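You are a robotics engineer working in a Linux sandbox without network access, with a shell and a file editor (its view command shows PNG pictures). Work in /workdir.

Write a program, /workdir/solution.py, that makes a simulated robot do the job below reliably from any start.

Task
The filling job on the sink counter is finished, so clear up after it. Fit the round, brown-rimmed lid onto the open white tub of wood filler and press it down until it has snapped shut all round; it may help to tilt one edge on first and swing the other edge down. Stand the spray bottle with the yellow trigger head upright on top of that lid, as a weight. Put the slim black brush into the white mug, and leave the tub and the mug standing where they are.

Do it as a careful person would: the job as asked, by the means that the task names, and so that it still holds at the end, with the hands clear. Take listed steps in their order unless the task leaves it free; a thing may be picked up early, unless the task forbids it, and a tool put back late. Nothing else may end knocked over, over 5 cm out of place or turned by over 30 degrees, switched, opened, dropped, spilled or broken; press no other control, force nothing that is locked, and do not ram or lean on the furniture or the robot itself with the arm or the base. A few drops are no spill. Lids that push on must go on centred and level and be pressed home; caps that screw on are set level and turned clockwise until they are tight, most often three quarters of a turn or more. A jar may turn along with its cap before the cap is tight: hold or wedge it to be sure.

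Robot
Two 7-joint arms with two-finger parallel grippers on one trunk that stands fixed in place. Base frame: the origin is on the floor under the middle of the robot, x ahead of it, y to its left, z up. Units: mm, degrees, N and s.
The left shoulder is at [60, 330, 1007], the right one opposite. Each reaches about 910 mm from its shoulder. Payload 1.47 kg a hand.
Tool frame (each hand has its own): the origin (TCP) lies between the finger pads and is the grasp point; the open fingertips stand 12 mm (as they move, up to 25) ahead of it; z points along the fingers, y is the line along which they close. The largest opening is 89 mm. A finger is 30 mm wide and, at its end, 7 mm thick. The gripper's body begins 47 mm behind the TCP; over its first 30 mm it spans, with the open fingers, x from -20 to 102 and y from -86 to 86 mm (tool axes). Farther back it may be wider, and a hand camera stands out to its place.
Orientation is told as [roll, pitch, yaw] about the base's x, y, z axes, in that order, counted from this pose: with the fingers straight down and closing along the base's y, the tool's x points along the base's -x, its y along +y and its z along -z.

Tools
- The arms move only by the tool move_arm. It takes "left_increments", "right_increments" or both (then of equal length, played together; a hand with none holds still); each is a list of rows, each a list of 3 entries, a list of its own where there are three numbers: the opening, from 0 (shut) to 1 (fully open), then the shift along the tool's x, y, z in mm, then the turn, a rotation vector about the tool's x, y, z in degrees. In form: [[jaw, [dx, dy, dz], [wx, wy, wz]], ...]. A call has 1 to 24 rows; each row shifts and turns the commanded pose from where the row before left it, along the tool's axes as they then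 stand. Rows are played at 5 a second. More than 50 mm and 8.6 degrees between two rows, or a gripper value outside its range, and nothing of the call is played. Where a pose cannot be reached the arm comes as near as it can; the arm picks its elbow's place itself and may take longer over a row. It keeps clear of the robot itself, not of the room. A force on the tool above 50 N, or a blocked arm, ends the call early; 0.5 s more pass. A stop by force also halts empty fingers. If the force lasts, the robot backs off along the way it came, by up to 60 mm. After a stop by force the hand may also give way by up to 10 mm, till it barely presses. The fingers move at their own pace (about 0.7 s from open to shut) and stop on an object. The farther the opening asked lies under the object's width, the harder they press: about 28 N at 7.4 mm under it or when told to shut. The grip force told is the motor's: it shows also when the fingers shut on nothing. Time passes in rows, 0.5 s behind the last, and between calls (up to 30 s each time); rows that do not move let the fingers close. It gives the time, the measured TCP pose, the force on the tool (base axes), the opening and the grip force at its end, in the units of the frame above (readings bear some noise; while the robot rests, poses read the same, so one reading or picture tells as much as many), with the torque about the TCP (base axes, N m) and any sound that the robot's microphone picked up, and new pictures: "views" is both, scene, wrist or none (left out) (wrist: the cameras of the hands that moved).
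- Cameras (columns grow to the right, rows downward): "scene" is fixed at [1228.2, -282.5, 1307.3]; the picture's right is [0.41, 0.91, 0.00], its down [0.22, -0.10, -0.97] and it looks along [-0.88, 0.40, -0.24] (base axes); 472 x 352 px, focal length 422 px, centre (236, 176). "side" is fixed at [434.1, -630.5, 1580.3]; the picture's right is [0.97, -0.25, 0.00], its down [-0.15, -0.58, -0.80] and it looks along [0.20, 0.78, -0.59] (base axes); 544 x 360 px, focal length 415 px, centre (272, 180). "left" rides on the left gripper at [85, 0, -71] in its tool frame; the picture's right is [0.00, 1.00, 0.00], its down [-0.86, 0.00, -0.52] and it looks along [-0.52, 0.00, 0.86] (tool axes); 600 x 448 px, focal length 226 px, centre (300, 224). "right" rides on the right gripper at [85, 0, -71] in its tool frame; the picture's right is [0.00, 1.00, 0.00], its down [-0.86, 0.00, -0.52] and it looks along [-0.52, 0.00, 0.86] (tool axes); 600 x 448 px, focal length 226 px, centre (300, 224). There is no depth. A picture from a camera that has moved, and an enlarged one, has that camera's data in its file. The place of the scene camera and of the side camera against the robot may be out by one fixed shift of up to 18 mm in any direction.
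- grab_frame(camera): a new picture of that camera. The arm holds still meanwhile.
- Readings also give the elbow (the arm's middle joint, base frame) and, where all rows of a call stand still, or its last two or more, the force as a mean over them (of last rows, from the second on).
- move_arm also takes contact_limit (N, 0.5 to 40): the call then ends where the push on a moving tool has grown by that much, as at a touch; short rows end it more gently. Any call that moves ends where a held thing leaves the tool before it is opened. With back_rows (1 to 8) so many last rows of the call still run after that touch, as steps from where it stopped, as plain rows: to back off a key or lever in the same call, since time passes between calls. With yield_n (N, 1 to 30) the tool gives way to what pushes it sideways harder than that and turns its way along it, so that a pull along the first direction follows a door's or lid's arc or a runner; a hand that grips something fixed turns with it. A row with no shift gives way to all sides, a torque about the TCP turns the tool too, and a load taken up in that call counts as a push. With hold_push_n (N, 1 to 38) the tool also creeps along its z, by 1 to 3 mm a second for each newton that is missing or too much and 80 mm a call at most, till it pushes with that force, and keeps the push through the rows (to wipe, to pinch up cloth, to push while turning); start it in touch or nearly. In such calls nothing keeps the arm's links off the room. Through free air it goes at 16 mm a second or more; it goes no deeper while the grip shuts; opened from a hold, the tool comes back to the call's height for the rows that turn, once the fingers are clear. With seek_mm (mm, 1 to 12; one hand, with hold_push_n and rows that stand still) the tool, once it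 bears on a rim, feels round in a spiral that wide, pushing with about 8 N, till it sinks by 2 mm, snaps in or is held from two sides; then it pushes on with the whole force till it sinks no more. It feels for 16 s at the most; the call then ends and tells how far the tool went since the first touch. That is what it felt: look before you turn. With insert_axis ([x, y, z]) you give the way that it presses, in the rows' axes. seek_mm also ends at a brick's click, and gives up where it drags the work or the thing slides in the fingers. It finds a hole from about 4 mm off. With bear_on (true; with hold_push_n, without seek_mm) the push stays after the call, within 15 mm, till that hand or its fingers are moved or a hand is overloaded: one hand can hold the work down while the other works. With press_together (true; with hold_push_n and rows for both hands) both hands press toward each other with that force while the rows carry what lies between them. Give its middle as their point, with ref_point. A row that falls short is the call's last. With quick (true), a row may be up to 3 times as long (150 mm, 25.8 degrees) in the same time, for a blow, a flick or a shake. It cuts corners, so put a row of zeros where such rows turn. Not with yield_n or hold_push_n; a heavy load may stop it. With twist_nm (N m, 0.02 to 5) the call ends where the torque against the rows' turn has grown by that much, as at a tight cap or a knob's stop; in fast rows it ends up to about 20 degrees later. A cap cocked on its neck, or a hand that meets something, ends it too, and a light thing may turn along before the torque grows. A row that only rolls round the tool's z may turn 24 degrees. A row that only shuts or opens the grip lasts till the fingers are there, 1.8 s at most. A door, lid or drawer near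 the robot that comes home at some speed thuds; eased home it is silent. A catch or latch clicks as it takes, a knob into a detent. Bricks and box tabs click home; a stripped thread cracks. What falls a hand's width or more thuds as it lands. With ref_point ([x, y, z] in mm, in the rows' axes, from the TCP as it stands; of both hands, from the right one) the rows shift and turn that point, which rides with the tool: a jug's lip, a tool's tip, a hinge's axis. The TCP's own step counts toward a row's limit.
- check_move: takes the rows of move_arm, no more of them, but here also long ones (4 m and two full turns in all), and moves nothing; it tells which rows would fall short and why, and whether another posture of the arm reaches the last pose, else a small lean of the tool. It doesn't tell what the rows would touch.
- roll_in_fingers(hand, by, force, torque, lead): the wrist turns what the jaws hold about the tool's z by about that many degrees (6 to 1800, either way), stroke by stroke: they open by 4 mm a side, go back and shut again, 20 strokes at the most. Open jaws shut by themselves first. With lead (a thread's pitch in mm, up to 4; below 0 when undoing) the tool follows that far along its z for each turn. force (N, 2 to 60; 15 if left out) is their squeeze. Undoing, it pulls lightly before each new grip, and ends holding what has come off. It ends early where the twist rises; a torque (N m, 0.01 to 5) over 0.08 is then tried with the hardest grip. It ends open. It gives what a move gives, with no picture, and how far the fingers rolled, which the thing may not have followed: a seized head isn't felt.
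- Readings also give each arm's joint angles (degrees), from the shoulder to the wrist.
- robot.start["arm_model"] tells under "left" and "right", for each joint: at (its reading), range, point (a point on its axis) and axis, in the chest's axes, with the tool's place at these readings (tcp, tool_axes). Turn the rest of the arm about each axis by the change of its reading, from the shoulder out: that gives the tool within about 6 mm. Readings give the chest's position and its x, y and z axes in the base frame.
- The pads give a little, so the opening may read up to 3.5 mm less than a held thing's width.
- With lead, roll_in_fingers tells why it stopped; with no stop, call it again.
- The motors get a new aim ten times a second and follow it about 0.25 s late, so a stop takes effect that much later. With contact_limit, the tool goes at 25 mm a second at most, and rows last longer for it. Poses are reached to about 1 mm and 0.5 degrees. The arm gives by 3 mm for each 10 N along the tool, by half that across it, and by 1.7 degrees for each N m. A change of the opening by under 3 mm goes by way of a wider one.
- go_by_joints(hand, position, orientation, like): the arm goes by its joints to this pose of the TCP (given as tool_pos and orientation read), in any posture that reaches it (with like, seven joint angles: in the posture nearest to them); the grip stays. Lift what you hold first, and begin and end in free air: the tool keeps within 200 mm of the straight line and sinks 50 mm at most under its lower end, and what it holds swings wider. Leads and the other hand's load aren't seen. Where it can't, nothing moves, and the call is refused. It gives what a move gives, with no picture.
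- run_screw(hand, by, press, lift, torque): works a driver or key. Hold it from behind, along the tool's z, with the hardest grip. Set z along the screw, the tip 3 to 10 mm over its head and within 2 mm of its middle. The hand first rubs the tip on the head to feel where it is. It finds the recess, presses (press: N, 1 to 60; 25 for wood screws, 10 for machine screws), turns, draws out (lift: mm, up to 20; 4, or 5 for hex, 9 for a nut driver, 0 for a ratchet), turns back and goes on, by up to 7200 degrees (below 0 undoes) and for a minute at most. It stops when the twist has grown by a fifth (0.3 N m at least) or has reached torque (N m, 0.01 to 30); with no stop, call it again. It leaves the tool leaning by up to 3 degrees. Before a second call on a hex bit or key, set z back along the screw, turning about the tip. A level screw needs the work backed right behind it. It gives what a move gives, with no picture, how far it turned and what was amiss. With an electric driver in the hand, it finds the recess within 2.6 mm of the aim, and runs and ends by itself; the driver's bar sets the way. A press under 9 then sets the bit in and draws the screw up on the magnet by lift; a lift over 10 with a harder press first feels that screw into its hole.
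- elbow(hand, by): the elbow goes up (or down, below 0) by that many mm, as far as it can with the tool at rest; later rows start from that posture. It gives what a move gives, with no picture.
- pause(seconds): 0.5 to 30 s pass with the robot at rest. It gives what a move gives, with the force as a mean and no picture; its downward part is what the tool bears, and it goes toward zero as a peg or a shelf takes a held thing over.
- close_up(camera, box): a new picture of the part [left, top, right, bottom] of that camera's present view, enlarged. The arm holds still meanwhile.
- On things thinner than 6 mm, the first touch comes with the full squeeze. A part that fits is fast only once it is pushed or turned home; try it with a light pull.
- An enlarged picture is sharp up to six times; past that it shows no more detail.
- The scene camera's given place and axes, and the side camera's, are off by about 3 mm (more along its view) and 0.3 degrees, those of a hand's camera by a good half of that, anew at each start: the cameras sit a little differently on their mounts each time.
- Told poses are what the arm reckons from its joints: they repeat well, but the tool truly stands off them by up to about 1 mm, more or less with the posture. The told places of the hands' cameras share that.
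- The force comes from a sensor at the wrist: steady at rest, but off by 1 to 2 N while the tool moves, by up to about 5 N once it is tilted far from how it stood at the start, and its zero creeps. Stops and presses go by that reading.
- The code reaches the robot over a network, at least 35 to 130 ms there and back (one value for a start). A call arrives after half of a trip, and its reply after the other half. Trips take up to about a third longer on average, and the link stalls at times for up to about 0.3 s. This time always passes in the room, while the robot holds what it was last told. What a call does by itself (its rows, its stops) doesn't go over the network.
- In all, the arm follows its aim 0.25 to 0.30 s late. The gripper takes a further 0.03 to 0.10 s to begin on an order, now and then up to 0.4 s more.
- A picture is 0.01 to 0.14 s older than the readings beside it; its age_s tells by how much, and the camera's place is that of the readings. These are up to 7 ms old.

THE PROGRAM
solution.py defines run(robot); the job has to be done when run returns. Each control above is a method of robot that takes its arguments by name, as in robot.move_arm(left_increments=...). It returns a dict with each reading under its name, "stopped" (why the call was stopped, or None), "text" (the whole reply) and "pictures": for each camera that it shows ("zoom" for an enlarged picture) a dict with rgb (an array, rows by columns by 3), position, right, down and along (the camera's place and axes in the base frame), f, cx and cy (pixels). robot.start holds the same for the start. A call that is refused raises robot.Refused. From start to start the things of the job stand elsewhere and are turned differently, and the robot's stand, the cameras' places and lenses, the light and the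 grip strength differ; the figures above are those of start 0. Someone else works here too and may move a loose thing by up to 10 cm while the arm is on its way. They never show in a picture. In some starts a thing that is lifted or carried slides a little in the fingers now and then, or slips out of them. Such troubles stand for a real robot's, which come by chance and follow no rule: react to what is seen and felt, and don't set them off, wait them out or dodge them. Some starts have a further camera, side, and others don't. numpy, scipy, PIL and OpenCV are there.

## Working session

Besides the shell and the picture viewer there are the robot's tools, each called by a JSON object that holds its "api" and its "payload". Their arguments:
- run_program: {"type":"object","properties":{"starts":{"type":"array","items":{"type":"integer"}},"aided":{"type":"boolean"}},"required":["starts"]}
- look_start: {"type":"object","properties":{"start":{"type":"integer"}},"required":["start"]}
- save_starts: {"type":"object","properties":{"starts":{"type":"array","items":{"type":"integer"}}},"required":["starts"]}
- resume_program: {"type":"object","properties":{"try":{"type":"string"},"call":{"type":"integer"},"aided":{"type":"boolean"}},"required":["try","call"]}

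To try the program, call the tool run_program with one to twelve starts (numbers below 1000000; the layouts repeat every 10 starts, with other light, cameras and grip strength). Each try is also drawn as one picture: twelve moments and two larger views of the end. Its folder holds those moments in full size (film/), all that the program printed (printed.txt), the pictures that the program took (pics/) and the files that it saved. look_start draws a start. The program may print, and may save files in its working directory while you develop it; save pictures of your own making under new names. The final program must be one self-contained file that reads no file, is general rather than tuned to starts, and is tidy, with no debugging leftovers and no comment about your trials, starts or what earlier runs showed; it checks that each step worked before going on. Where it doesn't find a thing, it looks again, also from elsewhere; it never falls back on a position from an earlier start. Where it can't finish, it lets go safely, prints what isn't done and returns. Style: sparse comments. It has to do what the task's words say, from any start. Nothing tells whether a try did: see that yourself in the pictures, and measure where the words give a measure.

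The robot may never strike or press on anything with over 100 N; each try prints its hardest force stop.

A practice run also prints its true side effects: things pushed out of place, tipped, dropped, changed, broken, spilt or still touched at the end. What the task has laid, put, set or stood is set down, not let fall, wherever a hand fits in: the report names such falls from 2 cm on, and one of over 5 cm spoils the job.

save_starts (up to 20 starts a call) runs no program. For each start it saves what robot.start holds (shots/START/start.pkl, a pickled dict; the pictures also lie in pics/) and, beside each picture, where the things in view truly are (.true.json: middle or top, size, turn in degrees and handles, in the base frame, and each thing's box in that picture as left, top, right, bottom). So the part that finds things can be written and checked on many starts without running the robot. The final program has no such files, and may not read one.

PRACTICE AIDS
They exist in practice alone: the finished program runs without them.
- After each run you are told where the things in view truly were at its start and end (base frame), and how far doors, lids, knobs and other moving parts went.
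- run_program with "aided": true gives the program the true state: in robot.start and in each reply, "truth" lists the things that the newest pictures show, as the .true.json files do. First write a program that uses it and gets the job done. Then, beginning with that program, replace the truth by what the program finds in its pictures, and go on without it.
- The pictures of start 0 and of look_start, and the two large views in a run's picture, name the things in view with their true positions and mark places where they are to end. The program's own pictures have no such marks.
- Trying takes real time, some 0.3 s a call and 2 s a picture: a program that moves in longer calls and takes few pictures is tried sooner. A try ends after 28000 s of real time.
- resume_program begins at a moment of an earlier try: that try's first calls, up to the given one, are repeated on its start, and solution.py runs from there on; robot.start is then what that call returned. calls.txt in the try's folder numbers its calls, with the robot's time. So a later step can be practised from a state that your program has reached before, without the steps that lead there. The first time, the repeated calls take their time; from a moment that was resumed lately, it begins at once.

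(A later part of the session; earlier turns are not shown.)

```bash
cd /workdir && cat src/a_geom.py src/b_room.py
```

```text
"""Clear up the sink counter: lid onto the tub, spray bottle onto the lid, brush into the mug."""
import functools
import itertools
import math
import re

import cv2
import numpy as np
from scipy import ndimage, optimize
from scipy.spatial.transform import Rotation

HANDS = ("right", "left")
UP = np.array([0.0, 0.0, 1.0])
TOOL_DOWN = np.diag([-1.0, 1.0, -1.0])
CAMERA_PLACE = np.array([85.0, 0.0, -71.0])
CAMERA_AXES = np.array([[0.0, 1.0, 0.0], [-0.856, 0.0, -0.517], [-0.517, 0.0, 0.856]])

# Sizes in mm; a pair is a circle's radius and height.
LID_R, LID_H, LABEL_R, LABEL_H = 57.6, 9.5, 42.3, 8.2
TUB_R, TUB_H = 55.0, 89.0
BAND, FILLER, LIP = ((49.0, 5.1), (49.0, 8.9)), (51.1, 59.4), (53.4, 89.4)
SHUT_H, SEATED_H = 92.0, 93.6  # the lid's top over the counter when snapped shut, and when it only sits on the tub
MUG_R, MUG_H, MUG_RIM, MUG_FOOT = 45.0, 80.0, (43.3, 78.0), (40.5, 2.1)
BOTTLE_R, BOTTLE_H, COLLAR = 42.0, 297.0, (16.3, 223.7, 242.0)
HEAD = ((11, 247), (-13, 247), (-26, 263), (-20, 278), (20, 295), (31, 295), (31, 283))
BRUSH_L, BRUSH_R, BRUSH_HEAD, BRISTLES = 145.0, 4.7, 38.0, 18.0
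PROP = 8.5  # how much higher the brush's middle lies when it stands on its bristles
MAX_OPENING = 89.0


class Failed(Exception):
    """A step did not work out."""


class Lost(Failed):
    """A thing was not found from any place."""


# ---------------------------------------------------------------- geometry

def unit(v):
    v = np.asarray(v, float)
    return v / np.linalg.norm(v, axis=-1, keepdims=True)


def length(v):
    return float(np.linalg.norm(v))


def at(xy, z):
    return np.array([xy[0], xy[1], z], float)


def heading(degrees):
    return np.array([math.cos(math.radians(degrees)), math.sin(math.radians(degrees)), 0.0])


def ring(middle, radius, count=12):
    return np.array([middle + heading(a) * radius for a in np.arange(count) * 360 / count])


def azimuth(v):
    return math.degrees(math.atan2(v[1], v[0]))


def turn(axis, degrees):
    return Rotation.from_rotvec(unit(axis) * math.radians(degrees)).as_matrix()


def tool_axes(z, x):
    z = unit(z)
    x = unit(x - z * np.dot(x, z))
    return np.stack([x, np.cross(z, x), z], 1)


def orientation(rot):
    """Roll, pitch and yaw of the tool, as the robot counts them."""
    m = rot @ TOOL_DOWN
    yaw = math.atan2(m[1, 0], m[0, 0])
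    m = turn(UP, -math.degrees(yaw)) @ m
    return np.degrees([math.atan2(-m[1, 2], m[1, 1]), math.atan2(-m[2, 0], m[0, 0]), yaw]).tolist()


def angle_between(ra, rb):
    return math.degrees(Rotation.from_matrix(ra.T @ rb).magnitude())


def between(a, b, step, degrees):
    """Poses on the straight way from pose a (left out) to pose b."""
    spin = Rotation.from_matrix(a[1].T @ b[1]).as_rotvec()
    n = max(1, math.ceil(length(b[0] - a[0]) / step), math.ceil(math.degrees(length(spin)) / degrees))
    return [(a[0] + (b[0] - a[0]) * i / n, a[1] @ Rotation.from_rotvec(spin * i / n).as_matrix())
            for i in range(1, n + 1)]


def tip_reach(opening):
    """How far the fingertips stand ahead of the TCP."""
    return float(np.interp(opening, [0, 22, 44, 67, 89], [24.8, 25.3, 23.9, 19.9, 12.7]))


def box_points(lo, hi, spacing):
    axes = [np.linspace(a, b, max(2, math.ceil((b - a) / spacing) + 1)) for a, b in zip(lo, hi)]
    grid = np.stack(np.meshgrid(*axes), -1).reshape(-1, 3)
    return grid[(np.isclose(grid, lo) | np.isclose(grid, hi)).any(1)]


@functools.lru_cache(None)
def hand_points(opening):
    """Points on the hand's body and on its fingers, in the tool frame."""
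    half, tip = opening / 2, tip_reach(opening)
    body = [box_points((-26, -54, -75), (30, 54, -42), 22), box_points((-34, -55, -150), (37, 55, -95), 36),
            box_points((-56, -20, -117), (-36, 20, -74), 45), box_points((76, -19, -98), (112, 19, -60), 20),
            [[55, 0, -110]]]
    fingers = []
    for side in (-1, 1):
        flip = np.array([1, side, 1])
        body.append(box_points((-7, half + 12, tip - 76), (7, 54 + 0.38 * opening, tip - 62), 25) * flip)
        body.append(box_points((-14, half, tip - 60), (14, half + 18, tip - 38), 30) * flip)
        fingers.append(box_points((-15, half, tip - 32), (15, half + 14, tip - 13), 20) * flip)
        fingers.append(box_points((-15, half, tip - 0.1), (15, half + 7, tip), 15)[::2] * flip)
    return np.vstack(body), np.vstack(fingers)


def hand_solids(opening):
    """The hand's convex parts, in the tool frame."""
    half, tip = opening / 2, tip_reach(opening)
    parts = [box_points((-28, -55, -70), (30, 55, -45), 200), box_points((-34, -55, -165), (37, 55, -70), 200),
             box_points((40, -19, -115), (112, 19, -66), 200)]
    for flip in ([1, 1, 1], [1, -1, 1]):
        parts.append(np.vstack([box_points((-16, half - 1, tip), (16, half + 8, tip + 1), 200),
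                                box_points((-16, half - 1, tip - 45), (16, half + 16, tip - 13), 200)]) * flip)
        parts.append(np.vstack([box_points((-16, half - 1, tip - 60), (16, half + 20, tip - 32), 200),
                                box_points((-9, 40, -75), (9, 58 + 0.38 * opening, tip - 60), 200)]) * flip)
    return parts


def spin_matrices(axis, angles):
    k = np.cross(np.eye(3), axis)
    return np.eye(3) + np.sin(angles)[:, None, None] * k + (1 - np.cos(angles))[:, None, None] * (k @ k)


class Chain:
    """Kinematics of one arm, for many postures at once (radians)."""

    RADII = np.array([68, 62, 62, 66, 58, 56, 54, 66, 42, 42, 46])

    def __init__(self, start, hand):
        model = start["arm_model"][hand]
        origin, axes = np.array(start["chest position"]), np.array(start["chest axes"])
        self.zero = np.radians(model["at"])
        self.low, self.high = np.radians(model["range"]).T
        self.points = origin + np.array(model["point"]) @ axes
        self.axes = unit(np.array(model["axis"]) @ axes)
        self.tcp = origin + np.array(model["tcp"]) @ axes
        self.tool = Rotation.from_matrix((np.array(model["tool_axes"]) @ axes).T).as_matrix()
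        self.shoulder = self.points[0]
        self.low[3] = math.radians(28)  # the elbow is straight a little below this

    def seeds(self, random, count):
        middle, spread = np.radians([[0, 10, 0, 90, 0, 45, 0], [90, 45, 70, 30, 160, 100, 160]])
        return middle + spread * random.uniform(-1, 1, (count, 7))

    def forward(self, q):
        rot, shift = np.broadcast_to(np.eye(3), (len(q), 3, 3)), np.zeros((len(q), 3))
        points, axes = [], []
        for i in range(7):
            points.append(rot @ self.points[i] + shift)
            axes.append(rot @ self.axes[i])
            rot = rot @ spin_matrices(self.axes[i], q[:, i] - self.zero[i])
            shift = points[-1] - rot @ self.points[i]
        return rot @ self.tcp + shift, rot @ self.tool, np.stack(points, 1), np.stack(axes, 1)

    def solve(self, q, pos, rot, steps):
        """Least joint motion from the postures q to the poses; gives postures and which got there."""
        for step in range(steps + 1):
            tcp, tool, points, axes = self.forward(q)
            error = np.hstack([(pos - tcp) / 300, Rotation.from_matrix(rot @ tool.transpose(0, 2, 1)).as_rotvec()])
            size = np.linalg.norm(error, axis=1)
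            if step == steps or size.max() < 0.001:
                return q, size < 0.006
            jac = np.concatenate([np.cross(axes, tcp[:, None] - points) / 300, axes], 2)
            error *= np.minimum(1, 0.5 / np.maximum(size, 1e-9))[:, None]
            gain = np.linalg.solve(jac.transpose(0, 2, 1) @ jac + 0.002 * np.eye(6), error[..., None])
            q = np.clip(q + (jac @ gain)[..., 0], self.low + 0.03, self.high - 0.03)

    def slack(self, q):
        return np.degrees(np.minimum(q - self.low, self.high - q).min(-1))

    def balls(self, q):
        """Centres of balls (RADII) that cover the links, and the tool's poses."""
        tcp, tool, points, axes = self.forward(q)
        shoulder, upper, elbow, wrist = points[:, 1], points[:, 2], points[:, 3], points[:, 5]
        bend = wrist + axes[:, 4] * np.sum((elbow - wrist) * axes[:, 4], 1, keepdims=True)
        centres = [shoulder, shoulder * 0.6 + upper * 0.4, shoulder * 0.25 + upper * 0.75, elbow]
        centres += [bend + (wrist - bend) * t for t in (0.2, 0.47, 0.74, 1.0)]
        centres += [tcp - tool[:, :, 2] * back for back in (175, 210, 250)]
        return np.stack(centres, 1), tcp, tool


class Counter:
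    """The sink counter; u runs along the wall and v towards it, from the corner of the slanting front edge."""

    EDGE = heading(125.2)
    INWARD = heading(35.2)
    EDGE_LENGTH, LEFT_END, SINK_U, SINK_V, WALL_V = 615.0, -355.0, 85.0, 33.0, 578.0

    def __init__(self, corner, degrees):
        self.corner, self.degrees = np.array(corner, float), degrees
        self.top = self.corner[2]
        self.axes = turn(UP, degrees)
        self.edge, self.inward = self.axes @ self.EDGE, self.axes @ self.INWARD

    def local(self, points):
        return (points - self.corner) @ self.axes

    def inset(self, points):
        """How far inside the front edge."""
        return (points - self.corner) @ self.inward

    def margin(self, points):
        """How far inside the outline of the flat top."""
        u, v, _ = np.moveaxis(self.local(points), -1, 0)
        return np.min([self.inset(points), v, u - self.LEFT_END, self.SINK_U - u, self.WALL_V - v], 0)

    def top_distance(self, points):
        u, v, h = np.moveaxis(self.local(points), -1, 0)
        outside = np.max([-self.inset(points) - 6 * (h < -4), -v - 6, self.LEFT_END - u], 0)
        return np.minimum(corner_distance(outside, h), corner_distance(np.maximum(self.SINK_U - u, -v), h - 9))

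    def wall_distance(self, points):
        u, v, h = np.moveaxis(self.local(points), -1, 0)
        jamb = corner_distance(u - self.LEFT_END - 20, self.WALL_V - 35 - v)
        tap = corner_distance(np.maximum(270 - u, 320 - v), h - 170)
        return np.min([self.WALL_V - v, jamb, tap], 0)


def corner_distance(a, b):
    """Signed distance from the region where both a and b are negative."""
    return np.hypot(np.maximum(a, 0), np.maximum(b, 0)) + np.minimum(np.maximum(a, b), 0)


class Room:
    """The counter and the things on it, each by the middle of its foot."""

    SHAPES = {"lid": [(LID_R, 0, LID_H)], "tub": [(TUB_R, 0, TUB_H)], "mug": [(MUG_R, 0, MUG_H)],
              "bottle": [(BOTTLE_R, 0, 150), (28, 150, 222), (42, 222, BOTTLE_H)]}

    def __init__(self):
        self.counter = None
        self.things = {}
        self.brush_axis = self.handle = None  # the ways that the brush's head and the mug's handle point
        self.trigger = np.zeros(3)  # and the bottle's trigger
        self.upturned = False  # whether the lid lies on its face
        self.low_side = None  # where it hangs over, if it lies askew on the tub
        self.sound = None  # what was last heard of the lid: a snap as it shuts, a pop as it comes off

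    def set_top(self, top):
        """Put the counter, and the things with it, at this height."""
        rise = UP * (top - self.counter.top)
        self.counter.corner, self.counter.top = self.counter.corner + rise, top
        for name in self.things:
            self.things[name] = self.things[name] + rise

    def solids(self, skip):
        """Convex sets of points that cover the standing things."""
        return [np.vstack([ring(foot + UP * h, r) for h in heights]) for name, foot in self.things.items()
                if name not in skip for r, *heights in self.SHAPES.get(name, [])]

    def thing_distance(self, name, points):
        offset = points - self.things[name]
        if name == "brush":
            along = np.clip(offset @ self.brush_axis, -BRUSH_L / 2, BRUSH_L / 2)
            return np.linalg.norm(offset - along[..., None] * self.brush_axis, axis=-1) - 2 * BRUSH_R
        parts = [(offset, *shape) for shape in self.SHAPES[name]]
        if name == "mug":
            parts.append((offset, 76, 0, 72) if self.handle is None else (offset - self.handle * 56, 22, 0, 72))
        return np.min([corner_distance(np.hypot(p[..., 0], p[..., 1]) - r, np.maximum(low - p[..., 2], p[..., 2] - high))
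                       for p, r, low, high in parts], 0)

    def distance(self, points, skip=()):
        x, y, z = np.moveaxis(points, -1, 0)
        found = [np.hypot(x + 135, y) - 35, corner_distance(x - 170, z - 750),
                 corner_distance(np.hypot(x - 60, np.abs(y) - 330) - 65, z - 980)]
        if self.counter and "wall" not in skip:
            found.append(self.counter.wall_distance(points))
        if self.counter and "counter" not in skip:
            found.append(self.counter.top_distance(points))
        found += [self.thing_distance(name, points) for name in self.things if name not in skip]
        return np.min(found, 0)
```

```bash
cd /workdir && cat src/c_vision.py
```

```text
# ---------------------------------------------------------------- vision

# Weights of log brightness, redness and yellowness.
TINTS = {"dark": (-0.7, 0, 0), "brown": (-0.3, 0.9, 0.4), "tan": (0, 1.0, 1.0), "yellow": (0, 0.3, 0.7),
         "blue": (-0.9, 0, -0.6), "light": (1.0, 0, 0)}
ROUGHNESS = {"yellow": 1.6, "dark": 0.7}  # mm by which the outlines may miss edges of these tints


class View:
    """A picture with its camera; doubt is how far that camera may stand from where it is told to."""

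    def __init__(self, picture, camera=None, doubt=2.0):
        self.camera, self.doubt = camera, doubt
        self.eye = np.asarray(picture["position"], float)
        self.axes = np.array([picture["right"], picture["down"], picture["along"]], float)
        self.f, self.centre = picture["f"], np.array([picture["cx"], picture["cy"]], float)
        self.rgb, self.size = picture["rgb"], np.array(picture["rgb"].shape[1::-1])
        self.nearest = np.full(self.rgb.shape[:2], 1e4, np.float32)

    def image(self):
        red, green, blue = np.moveaxis(np.log(self.rgb.astype(np.float32) + 6), -1, 0)
        return np.dstack([(red + green + blue) / 3, red - green, green - blue])

    def pixels(self, points):
        x, y, depth = (points @ axis - self.eye @ axis for axis in self.axes)
        gain = self.f / np.maximum(depth, 10)
        return np.stack([np.where(depth > 10, x * gain + self.centre[0], -1e4), y * gain + self.centre[1]], -1)

    def scale(self, point):
        """Pixels a millimetre."""
        return self.f / max(10.0, (point - self.eye) @ self.axes[2])

    def hide(self, solids):
        """Note where these convex solids cover the picture, and how near they are."""
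        for solid in sorted(solids, key=lambda solid: -np.linalg.norm(solid - self.eye, axis=1).min()):
            seen = (solid - self.eye) @ self.axes.T
            if (seen[:, 2] > 10).mean() > 0.5:
                pixels = np.clip(seen[:, :2] / np.maximum(seen[:, 2:], 5) * self.f + self.centre, -2e4, 2e4)
                cv2.fillConvexPoly(self.nearest, cv2.convexHull(pixels.astype(np.int32)), np.linalg.norm(seen, axis=1).min())

    @functools.lru_cache(24)
    def steps(self, tint, blur):
        """The tint's step across each pixel, along columns and rows."""
        smooth = cv2.GaussianBlur(cv2.transform(self.image, np.float32([TINTS[tint]])), (0, 0), blur)
        return cv2.merge([cv2.Sobel(smooth, -1, *order, scale=0.31 * math.hypot(blur, 0.8)) for order in ((1, 0), (0, 1))])

    def dark_share(self, lines):
        """For rows of points along lines, the share at which something at least pencil thick is darker than both sides."""
        middle = lines.mean((0, 1))
        across = unit(np.cross(lines[:, -1] - lines[:, 0], middle - self.eye))[:, None]
        light = cv2.GaussianBlur(self.image[..., 0], (0, 0), max(0.5, self.scale(middle)))
        bands = np.array([look_up(light, self.pixels(lines + across * off)) for off in range(-26, 27, 2)])
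        seen = look_up(self.nearest, self.pixels(lines)) > length(middle - self.eye)
        darker = np.array([np.minimum(bands[k:k + 8].max(0), bands[k + 15:k + 23].max(0)) - bands[k + 10:k + 13].max(0)
                           for k in range(5)])
        return (np.clip((darker - 0.35) / 0.25, 0, 1) * seen).mean(2).max(0)

    def plan(self, middle, reach, cell):
        """The brightness of the level plane through middle as seen from above, and where it is in view."""
        steps = np.arange(-round(reach / cell), round(reach / cell) + 1) * cell
        places = middle + np.stack([*np.meshgrid(steps, steps, indexing="ij"), np.zeros((len(steps),) * 2)], -1)
        smooth = cv2.GaussianBlur(self.image[..., 0], (0, 0), max(0.4, 0.45 * cell * self.scale(middle)))
        found = look_up(np.dstack([smooth, self.nearest]), self.pixels(places))
        return found[..., 0], found[..., 1] > np.linalg.norm(places - self.eye, axis=2)


def look_up(image, pixels):
    return cv2.remap(image, (pixels - 0.5).astype(np.float32), None, cv2.INTER_LINEAR, borderValue=0)


# An outline is a list of edges as they show from an eye, all in the thing's own axes. An edge is (points along it,
# a point on the side where the tint is stronger, the tint, how far it lies from the points away from that side).

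def arc(eye, radius, height, first, last, step=15):
    """Points on a level circle, between these bearings counted from the eye's."""
    angles = np.radians(azimuth(eye) + np.linspace(first, last, round((last - first) / step) + 1))
    return np.stack([radius * np.cos(angles), radius * np.sin(angles), np.full(len(angles), height)], 1)


def flanks(eye, radius, low, high, tint, count, top_radius=None):
    """The two sides of an upright cylinder or cone."""
    graze = math.degrees(math.acos(min(0.99, radius / length(eye[:2]))))
    ends = zip(*(arc(eye, r, h, -graze, graze, 2 * graze) for r, h in ((radius, low), (top_radius or radius, high))))
    return [(np.linspace(a, b, count), UP * (low + high) / 2, tint, 0) for a, b in ends]


def rim_outline(eye):
    """The lid without its label, as it shows when it is upturned."""
    middle, near, far = UP * LID_H / 2, (-67, 67), (105, 255)
    edges = [(arc(eye, LID_R - 0.2, LID_H - 0.5, *(far if eye[2] > LID_H else near)), middle, "brown", 0),
             (arc(eye, LID_R, 0.7, *(near if eye[2] > 0 else far)), middle, "brown", 0)]
    return edges + flanks(eye, LID_R, 2, LID_H - 2.5, "brown", 2)


def lid_outline(eye):
    label = arc(eye, LABEL_R, LABEL_H, 0, 345)
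    return rim_outline(eye) + [(label, label * [1.1, 1.1, 1], "brown", 0)] * int(eye[2] > LID_H + 0.2 * length(eye[:2]))


def wall_outline(eye):
    """The tub's white sides and the brown band round its foot."""
    bottom, top = arc(eye, *BAND[0], -66, 66, 11), arc(eye, *BAND[1], -66, 66, 22)
    return [(bottom, bottom + UP, "brown", 0), (top, top - UP, "brown", 0)] + flanks(eye, 52.2, 50, 74, "light", 4, 53.6)


def tub_outline(eye):
    def within(points, radius, height):
        crossing = points + (eye - points) * ((height - points[:, 2]) / (eye[2] - points[:, 2]))[:, None]
        return points[np.hypot(crossing[:, 0], crossing[:, 1]) < radius - 1.5]

    edges = wall_outline(eye) + flanks(eye, TUB_R, TUB_H - 6, TUB_H - 2, "light", 2)
    if eye[2] > TUB_H + 5:
        filler, lip = within(arc(eye, *FILLER, 5, 355, 10), *LIP), within(arc(eye, *LIP, -85, 85, 10), *FILLER)
        edges += [(points, points * [0.9, 0.9, 1], "tan", 0) for points in (filler, lip) if len(points) > 1]
    return edges


def shut_outline(eye):
    """The lid on the tub, from the lid's foot."""
    drop = UP * (SHUT_H - LID_H)
    return lid_outline(eye) + [(points - drop, side - drop, *rest) for points, side, *rest in wall_outline(eye + drop)]


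def mug_outline(eye):
    """The blue line of the rim, and the white body."""
    rim, foot = arc(eye, *MUG_RIM, 0, 345), arc(eye, *MUG_FOOT, -72, 72, 12)
    edges = [(rim, rim * [grow, grow, 1], "blue", 1.7) for grow in (0.9, 1.1)]
    return edges + [(foot, foot + UP, "light", 0)] + flanks(eye, MUG_FOOT[0] + 0.5, 8, 58, "light", 7)


def handle_outline(eye):
    """The mug's handle, which points along x."""
    out = np.array([turn([0, 1, 0], angle)[:, 0] for angle in range(-70, 71, 14)])
    bow, across = [48, 0, 46] + out * 23, unit(np.cross(eye, np.cross(out, [0, 1, 0])))
    return [(bow, bow + across * side, "light", 4.0) for side in (1, -1)]


def bottle_outline(eye):
    """The yellow head, whose trigger points along x, and the black collar under it."""
    corners = np.array([[x, y, h] for x, h in HEAD for y in (-11, 11)])
    ray = unit(UP * 270 - eye)
    plane = tool_axes(ray, UP + [0.01, 0, 0])[:, :2]
    flat = (corners - eye) @ plane / ((corners - eye) @ ray)[:, None]
    hull = corners[cv2.convexHull(flat.astype(np.float32), returnPoints=False)[:, 0]]
    edges = [(np.linspace(a, b, 2 + round(length((b - a) @ plane) / 7) + 1)[1:-1], UP * 270, "yellow", 0)
             for a, b in zip(hull, np.roll(hull, 1, 0)) if length((b - a) @ plane) > 11]
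    radius, low, high = COLLAR
    foot = arc(eye, radius, low, -60, 60, 20)
    return edges + [(foot, foot + UP, "dark", 0)] + flanks(eye, radius, low + 3, high - 3, "dark", 4)


def brush_outline(eye, bristles=(0, -1, 0)):
    """The brush lies along x with its head forward; where the bristles point down, they prop the head up."""
    end, neck, edges = BRUSH_L / 2, BRUSH_L / 2 - BRUSH_HEAD, []
    along = unit(at((end, 0), PROP * (bristles[2] < 0)))
    across = unit(np.cross(eye, along))
    tuft = across @ bristles * BRISTLES
    across, tuft = across * math.copysign(1, tuft), abs(tuft) * (abs(tuft) > 7)
    for side, last in ((-1, end - 4), (1, neck - 8 if tuft else end - 4)):
        shaft = np.linspace(5 - end, last, round((last + end) / 9))[:, None] * along
        edges.append((shaft, shaft - across * side, "dark", BRUSH_R - 0.3))
    ends = [(-end, 0, 1), (end, 0, -1)]
    if tuft:
        tips = np.linspace(neck + 5, end - 5, 5)[:, None] * along + np.multiply(bristles, BRISTLES)
        edges.append((tips, tips - across, "dark", 1.0))
        ends += [(end, 0.55, -1), (neck, 0.65, 1)]
    for x, out, inward in ends:
        points = x * along + np.multiply(bristles, out * BRISTLES) + np.linspace(-2, 2, 3)[:, None] * across
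        edges.append((points, points + along * inward, "dark", 3 * abs(unit(eye)[0])))
    return edges


def shaft_outline(eye, first, last):
    """A stretch of the brush's shaft, which runs along x."""
    shaft = np.linspace([first, 0, 0], [last, 0, 0], round((last - first) / 6))
    return [(shaft, shaft + unit(np.cross(eye, [side, 0, 0])), "dark", BRUSH_R - 0.3) for side in (1, -1)]


class Probes:
    """Points on an outline in one view, with the way across it in the picture."""

    def __init__(self, view, outline, pose):
        self.view, (origin, axes) = view, pose
        local, normals, self.tints, offsets = [], [], [], []
        for points, side, tint, offset in outline((view.eye - origin) @ axes):
            pixels = view.pixels(origin + points @ axes.T)
            normal = np.gradient(pixels, axis=0)[:, ::-1] * [1, -1]
            normal /= np.linalg.norm(normal, axis=1, keepdims=True) + 1e-9
            normal *= np.sign(np.sum(normal * (view.pixels(origin + side @ axes.T) - pixels), 1))[:, None]
            local, normals = local + [points], normals + [normal]
            self.tints, offsets = self.tints + [tint] * len(points), offsets + [offset] * len(points)
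        self.local, self.normals, self.offsets = np.vstack(local), np.vstack(normals), np.array(offsets, float)
        self.points = origin + self.local @ axes.T
        middle = self.points.mean(0)
        self.scale, self.range = view.scale(middle), length(middle - view.eye)
        self.noise = np.hypot(0.6, np.array([ROUGHNESS.get(tint, 0.4) for tint in self.tints]) * self.scale)

    def read(self, pixels, blur):
        """At rows of pixels, one for each probe: the step across the outline, the whole step, and whether in view."""
        blur, found = min(max(0.8, 1.25 ** round(math.log(blur, 1.25))), 18), np.empty(pixels.shape, np.float32)
        for tint in set(self.tints):
            chosen = np.array(self.tints) == tint
            found[:, chosen] = look_up(self.view.steps(tint, blur), pixels[:, chosen])
        across = found[..., 0] * self.normals[:, 0] + found[..., 1] * self.normals[:, 1]
        return across, np.sqrt(found[..., 0] ** 2 + found[..., 1] ** 2), look_up(self.view.nearest, pixels) > self.range

    def place(self, points, blur):
        """Where the edges show at this blur; those of a thin line spread with it."""
        spread = np.where(self.offsets > 1.5, np.maximum(self.offsets * self.scale, 1.1 * blur), self.offsets * self.scale)
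        return self.view.pixels(points) - self.normals * spread[:, None]

    def score(self, shifts, cell):
        """For each shift of the thing, how well the probes agree in sum, and how many are in view."""
        blur = max(0.8, 0.55 * cell * self.scale)
        across, whole, seen = self.read(self.place(shifts[:, None] + self.points, blur), blur)
        agree = across * np.abs(across) / ((whole + 0.1) * (whole + 1e-3))
        return (agree * seen).sum(1) / len(self.local), seen.mean(1)

    def measure(self, reach):
        """How many pixels off each probe the nearest fitting edge is, how clear it is, and which are in view."""
        reach = max(reach * self.scale, 2.5 * self.noise.max(), 2.0)
        blur, steps = max(0.8, min(reach / 4, 0.5 * self.scale + reach / 10)), np.linspace(-reach, reach, 21)
        across, whole, seen = self.read(self.place(self.points, blur) + steps[:, None, None] * self.normals, blur)
        worth = np.maximum(across, 0) ** 3 / (whole ** 2 + 1e-6) * (1 - 0.6 * (steps[:, None] / reach) ** 2)
        best, each = worth[1:-1].argmax(0) + 1, np.arange(len(self.local))
        before, peak, after = (across[best + k, each] for k in (-1, 0, 1))
        bend = np.minimum(before + after - 2 * peak, -1e-6)
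        off = steps[best] + np.clip((before - after) / (2 * bend), -1.5, 1.5) * (steps[1] - steps[0])
        clear = np.clip(worth[best, each] / 0.15 - 0.2, 0, 1) * (peak > 0.9 * np.maximum(before, after))
        return off, clear * seen.all(0), seen.all(0)


def search(views, outline, middle, reach, turns=(0,), cell=4.0, allowed=None):
    """The likeliest places on the level plane round middle: (score, place, turn, each view's shift), best first."""
    tile = 33
    count = max(1, round(2 * reach / cell / tile))
    tile = math.ceil(2 * reach / cell / count)
    steps = (np.arange(count * tile) - (count * tile - 1) / 2) * cell
    places = middle + np.stack([*np.meshgrid(steps, steps, indexing="ij"), np.zeros((len(steps),) * 2)], -1)
    wanted = np.ones(places.shape[:2], bool) if allowed is None else allowed(places)
    sums, seen = np.zeros((2, len(views), len(turns)) + places.shape[:2], np.float32)
    rise = UP * np.vstack([edge[0] for edge in outline(at((400, 0), 400))])[:, 2].mean()
    tiles = [np.s_[i:i + tile, j:j + tile] for i, j in itertools.product(range(0, len(steps), tile), repeat=2)]
    for (v, view), part, (t, degrees) in itertools.product(enumerate(views), tiles, enumerate(turns)):
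        centre = places[part].mean((0, 1))
        border = view.size / 2 + (tile * cell + 100) * view.scale(centre + rise)
        if wanted[part].any() and np.all(np.abs(view.pixels(centre + rise) - view.size / 2) < border):
            probes = Probes(view, outline, (centre, turn(UP, degrees)))
            sums[v, t][part][wanted[part]], seen[v, t][part][wanted[part]] = probes.score(places[part][wanted[part]] - centre, cell)
    slack = [round(1.5 * view.doubt / cell + 0.2) for view in views]
    merit = sums - 0.2 * seen
    total = sum(ndimage.maximum_filter(merit[v], (1, 2 * k + 1, 2 * k + 1)) * 0.8 + merit[v] * 0.2 for v, k in enumerate(slack))
    total = np.where(wanted, total, -9)
    peaks = []
    for _ in range(3):
        t, i, j = np.unravel_index(total.argmax(), total.shape)
        if total[t, i, j] <= 0:
            break
        shifts = []
        for v, k in enumerate(slack):
            part = np.s_[max(i - k, 0):i + k + 1, max(j - k, 0):j + k + 1]
            near = places[part].reshape(-1, 3) - places[i, j]
            shifts.append(near[(merit[v, t][part].ravel() - 0.002 * np.linalg.norm(near, axis=1)).argmax()])
        peaks.append((total[t, i, j], places[i, j], turns[t], np.array(shifts)))
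        total[:, np.linalg.norm(places - places[i, j], axis=2) < 25] = -9
    return peaks


def fit(views, parts, start, doubts, shifts, reaches=(6, 4, 2.5, 1.5, 1.5)):
    """Fit outlines to the edges in all views at once, each view with a shift of its own.

    parts(x) gives the outlines with their poses. Gives x, the shifts, and for each view and outline the shares of the
    probes that are in view and that lie on an edge.
    """
    n = len(start)
    x = np.concatenate([start, np.ravel(shifts)]).astype(float)
    prior = np.concatenate([start, np.zeros(3 * len(views))])
    stiffness = np.concatenate([doubts, np.repeat([view.doubt for view in views], 3)]) ** -2.0
    for reach in reaches:
        normal, pull, shares = np.diag(stiffness), stiffness * (prior - x), []
        nudged = [parts(x[:n] + 0.01 * step) for step in np.eye(n)]
        for v, view in enumerate(views):
            own = slice(n + 3 * v, n + 3 * v + 3)
            for k, (outline, (origin, axes)) in enumerate(parts(x[:n])):
                probes = Probes(view, outline, (origin + x[own], axes))
                off, clear, seen = probes.measure(reach)
                base = view.pixels(probes.points)
                slope = np.stack([np.sum((view.pixels(probes.points + step * 0.01) - base) * probes.normals, 1) / 0.01
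                                  for step in np.eye(3)], 1)
                rows = np.zeros((len(off), len(x)))
                rows[:, own] = slope
                for i, moved in enumerate(nudged):
                    motion = moved[k][1][0] - origin + probes.local @ (moved[k][1][1] - axes).T
                    rows[:, i] = np.sum(slope * motion, 1) / 0.01
                noise = probes.noise
                weight = clear / (noise ** 2 * (1 + (off / np.maximum(1.4 * noise, 0.4 * reach * probes.scale)) ** 2)) * 25 / len(off)
                normal += rows.T @ (rows * weight[:, None])
                pull += rows.T @ (weight * off)
                shares.append((seen.mean(), np.mean(clear * (np.abs(off) < 1.7 * noise))))
        x += np.linalg.solve(normal, pull)
    return x[:n], x[n:].reshape(-1, 3), np.reshape(shares, (len(views), -1, 2))
```

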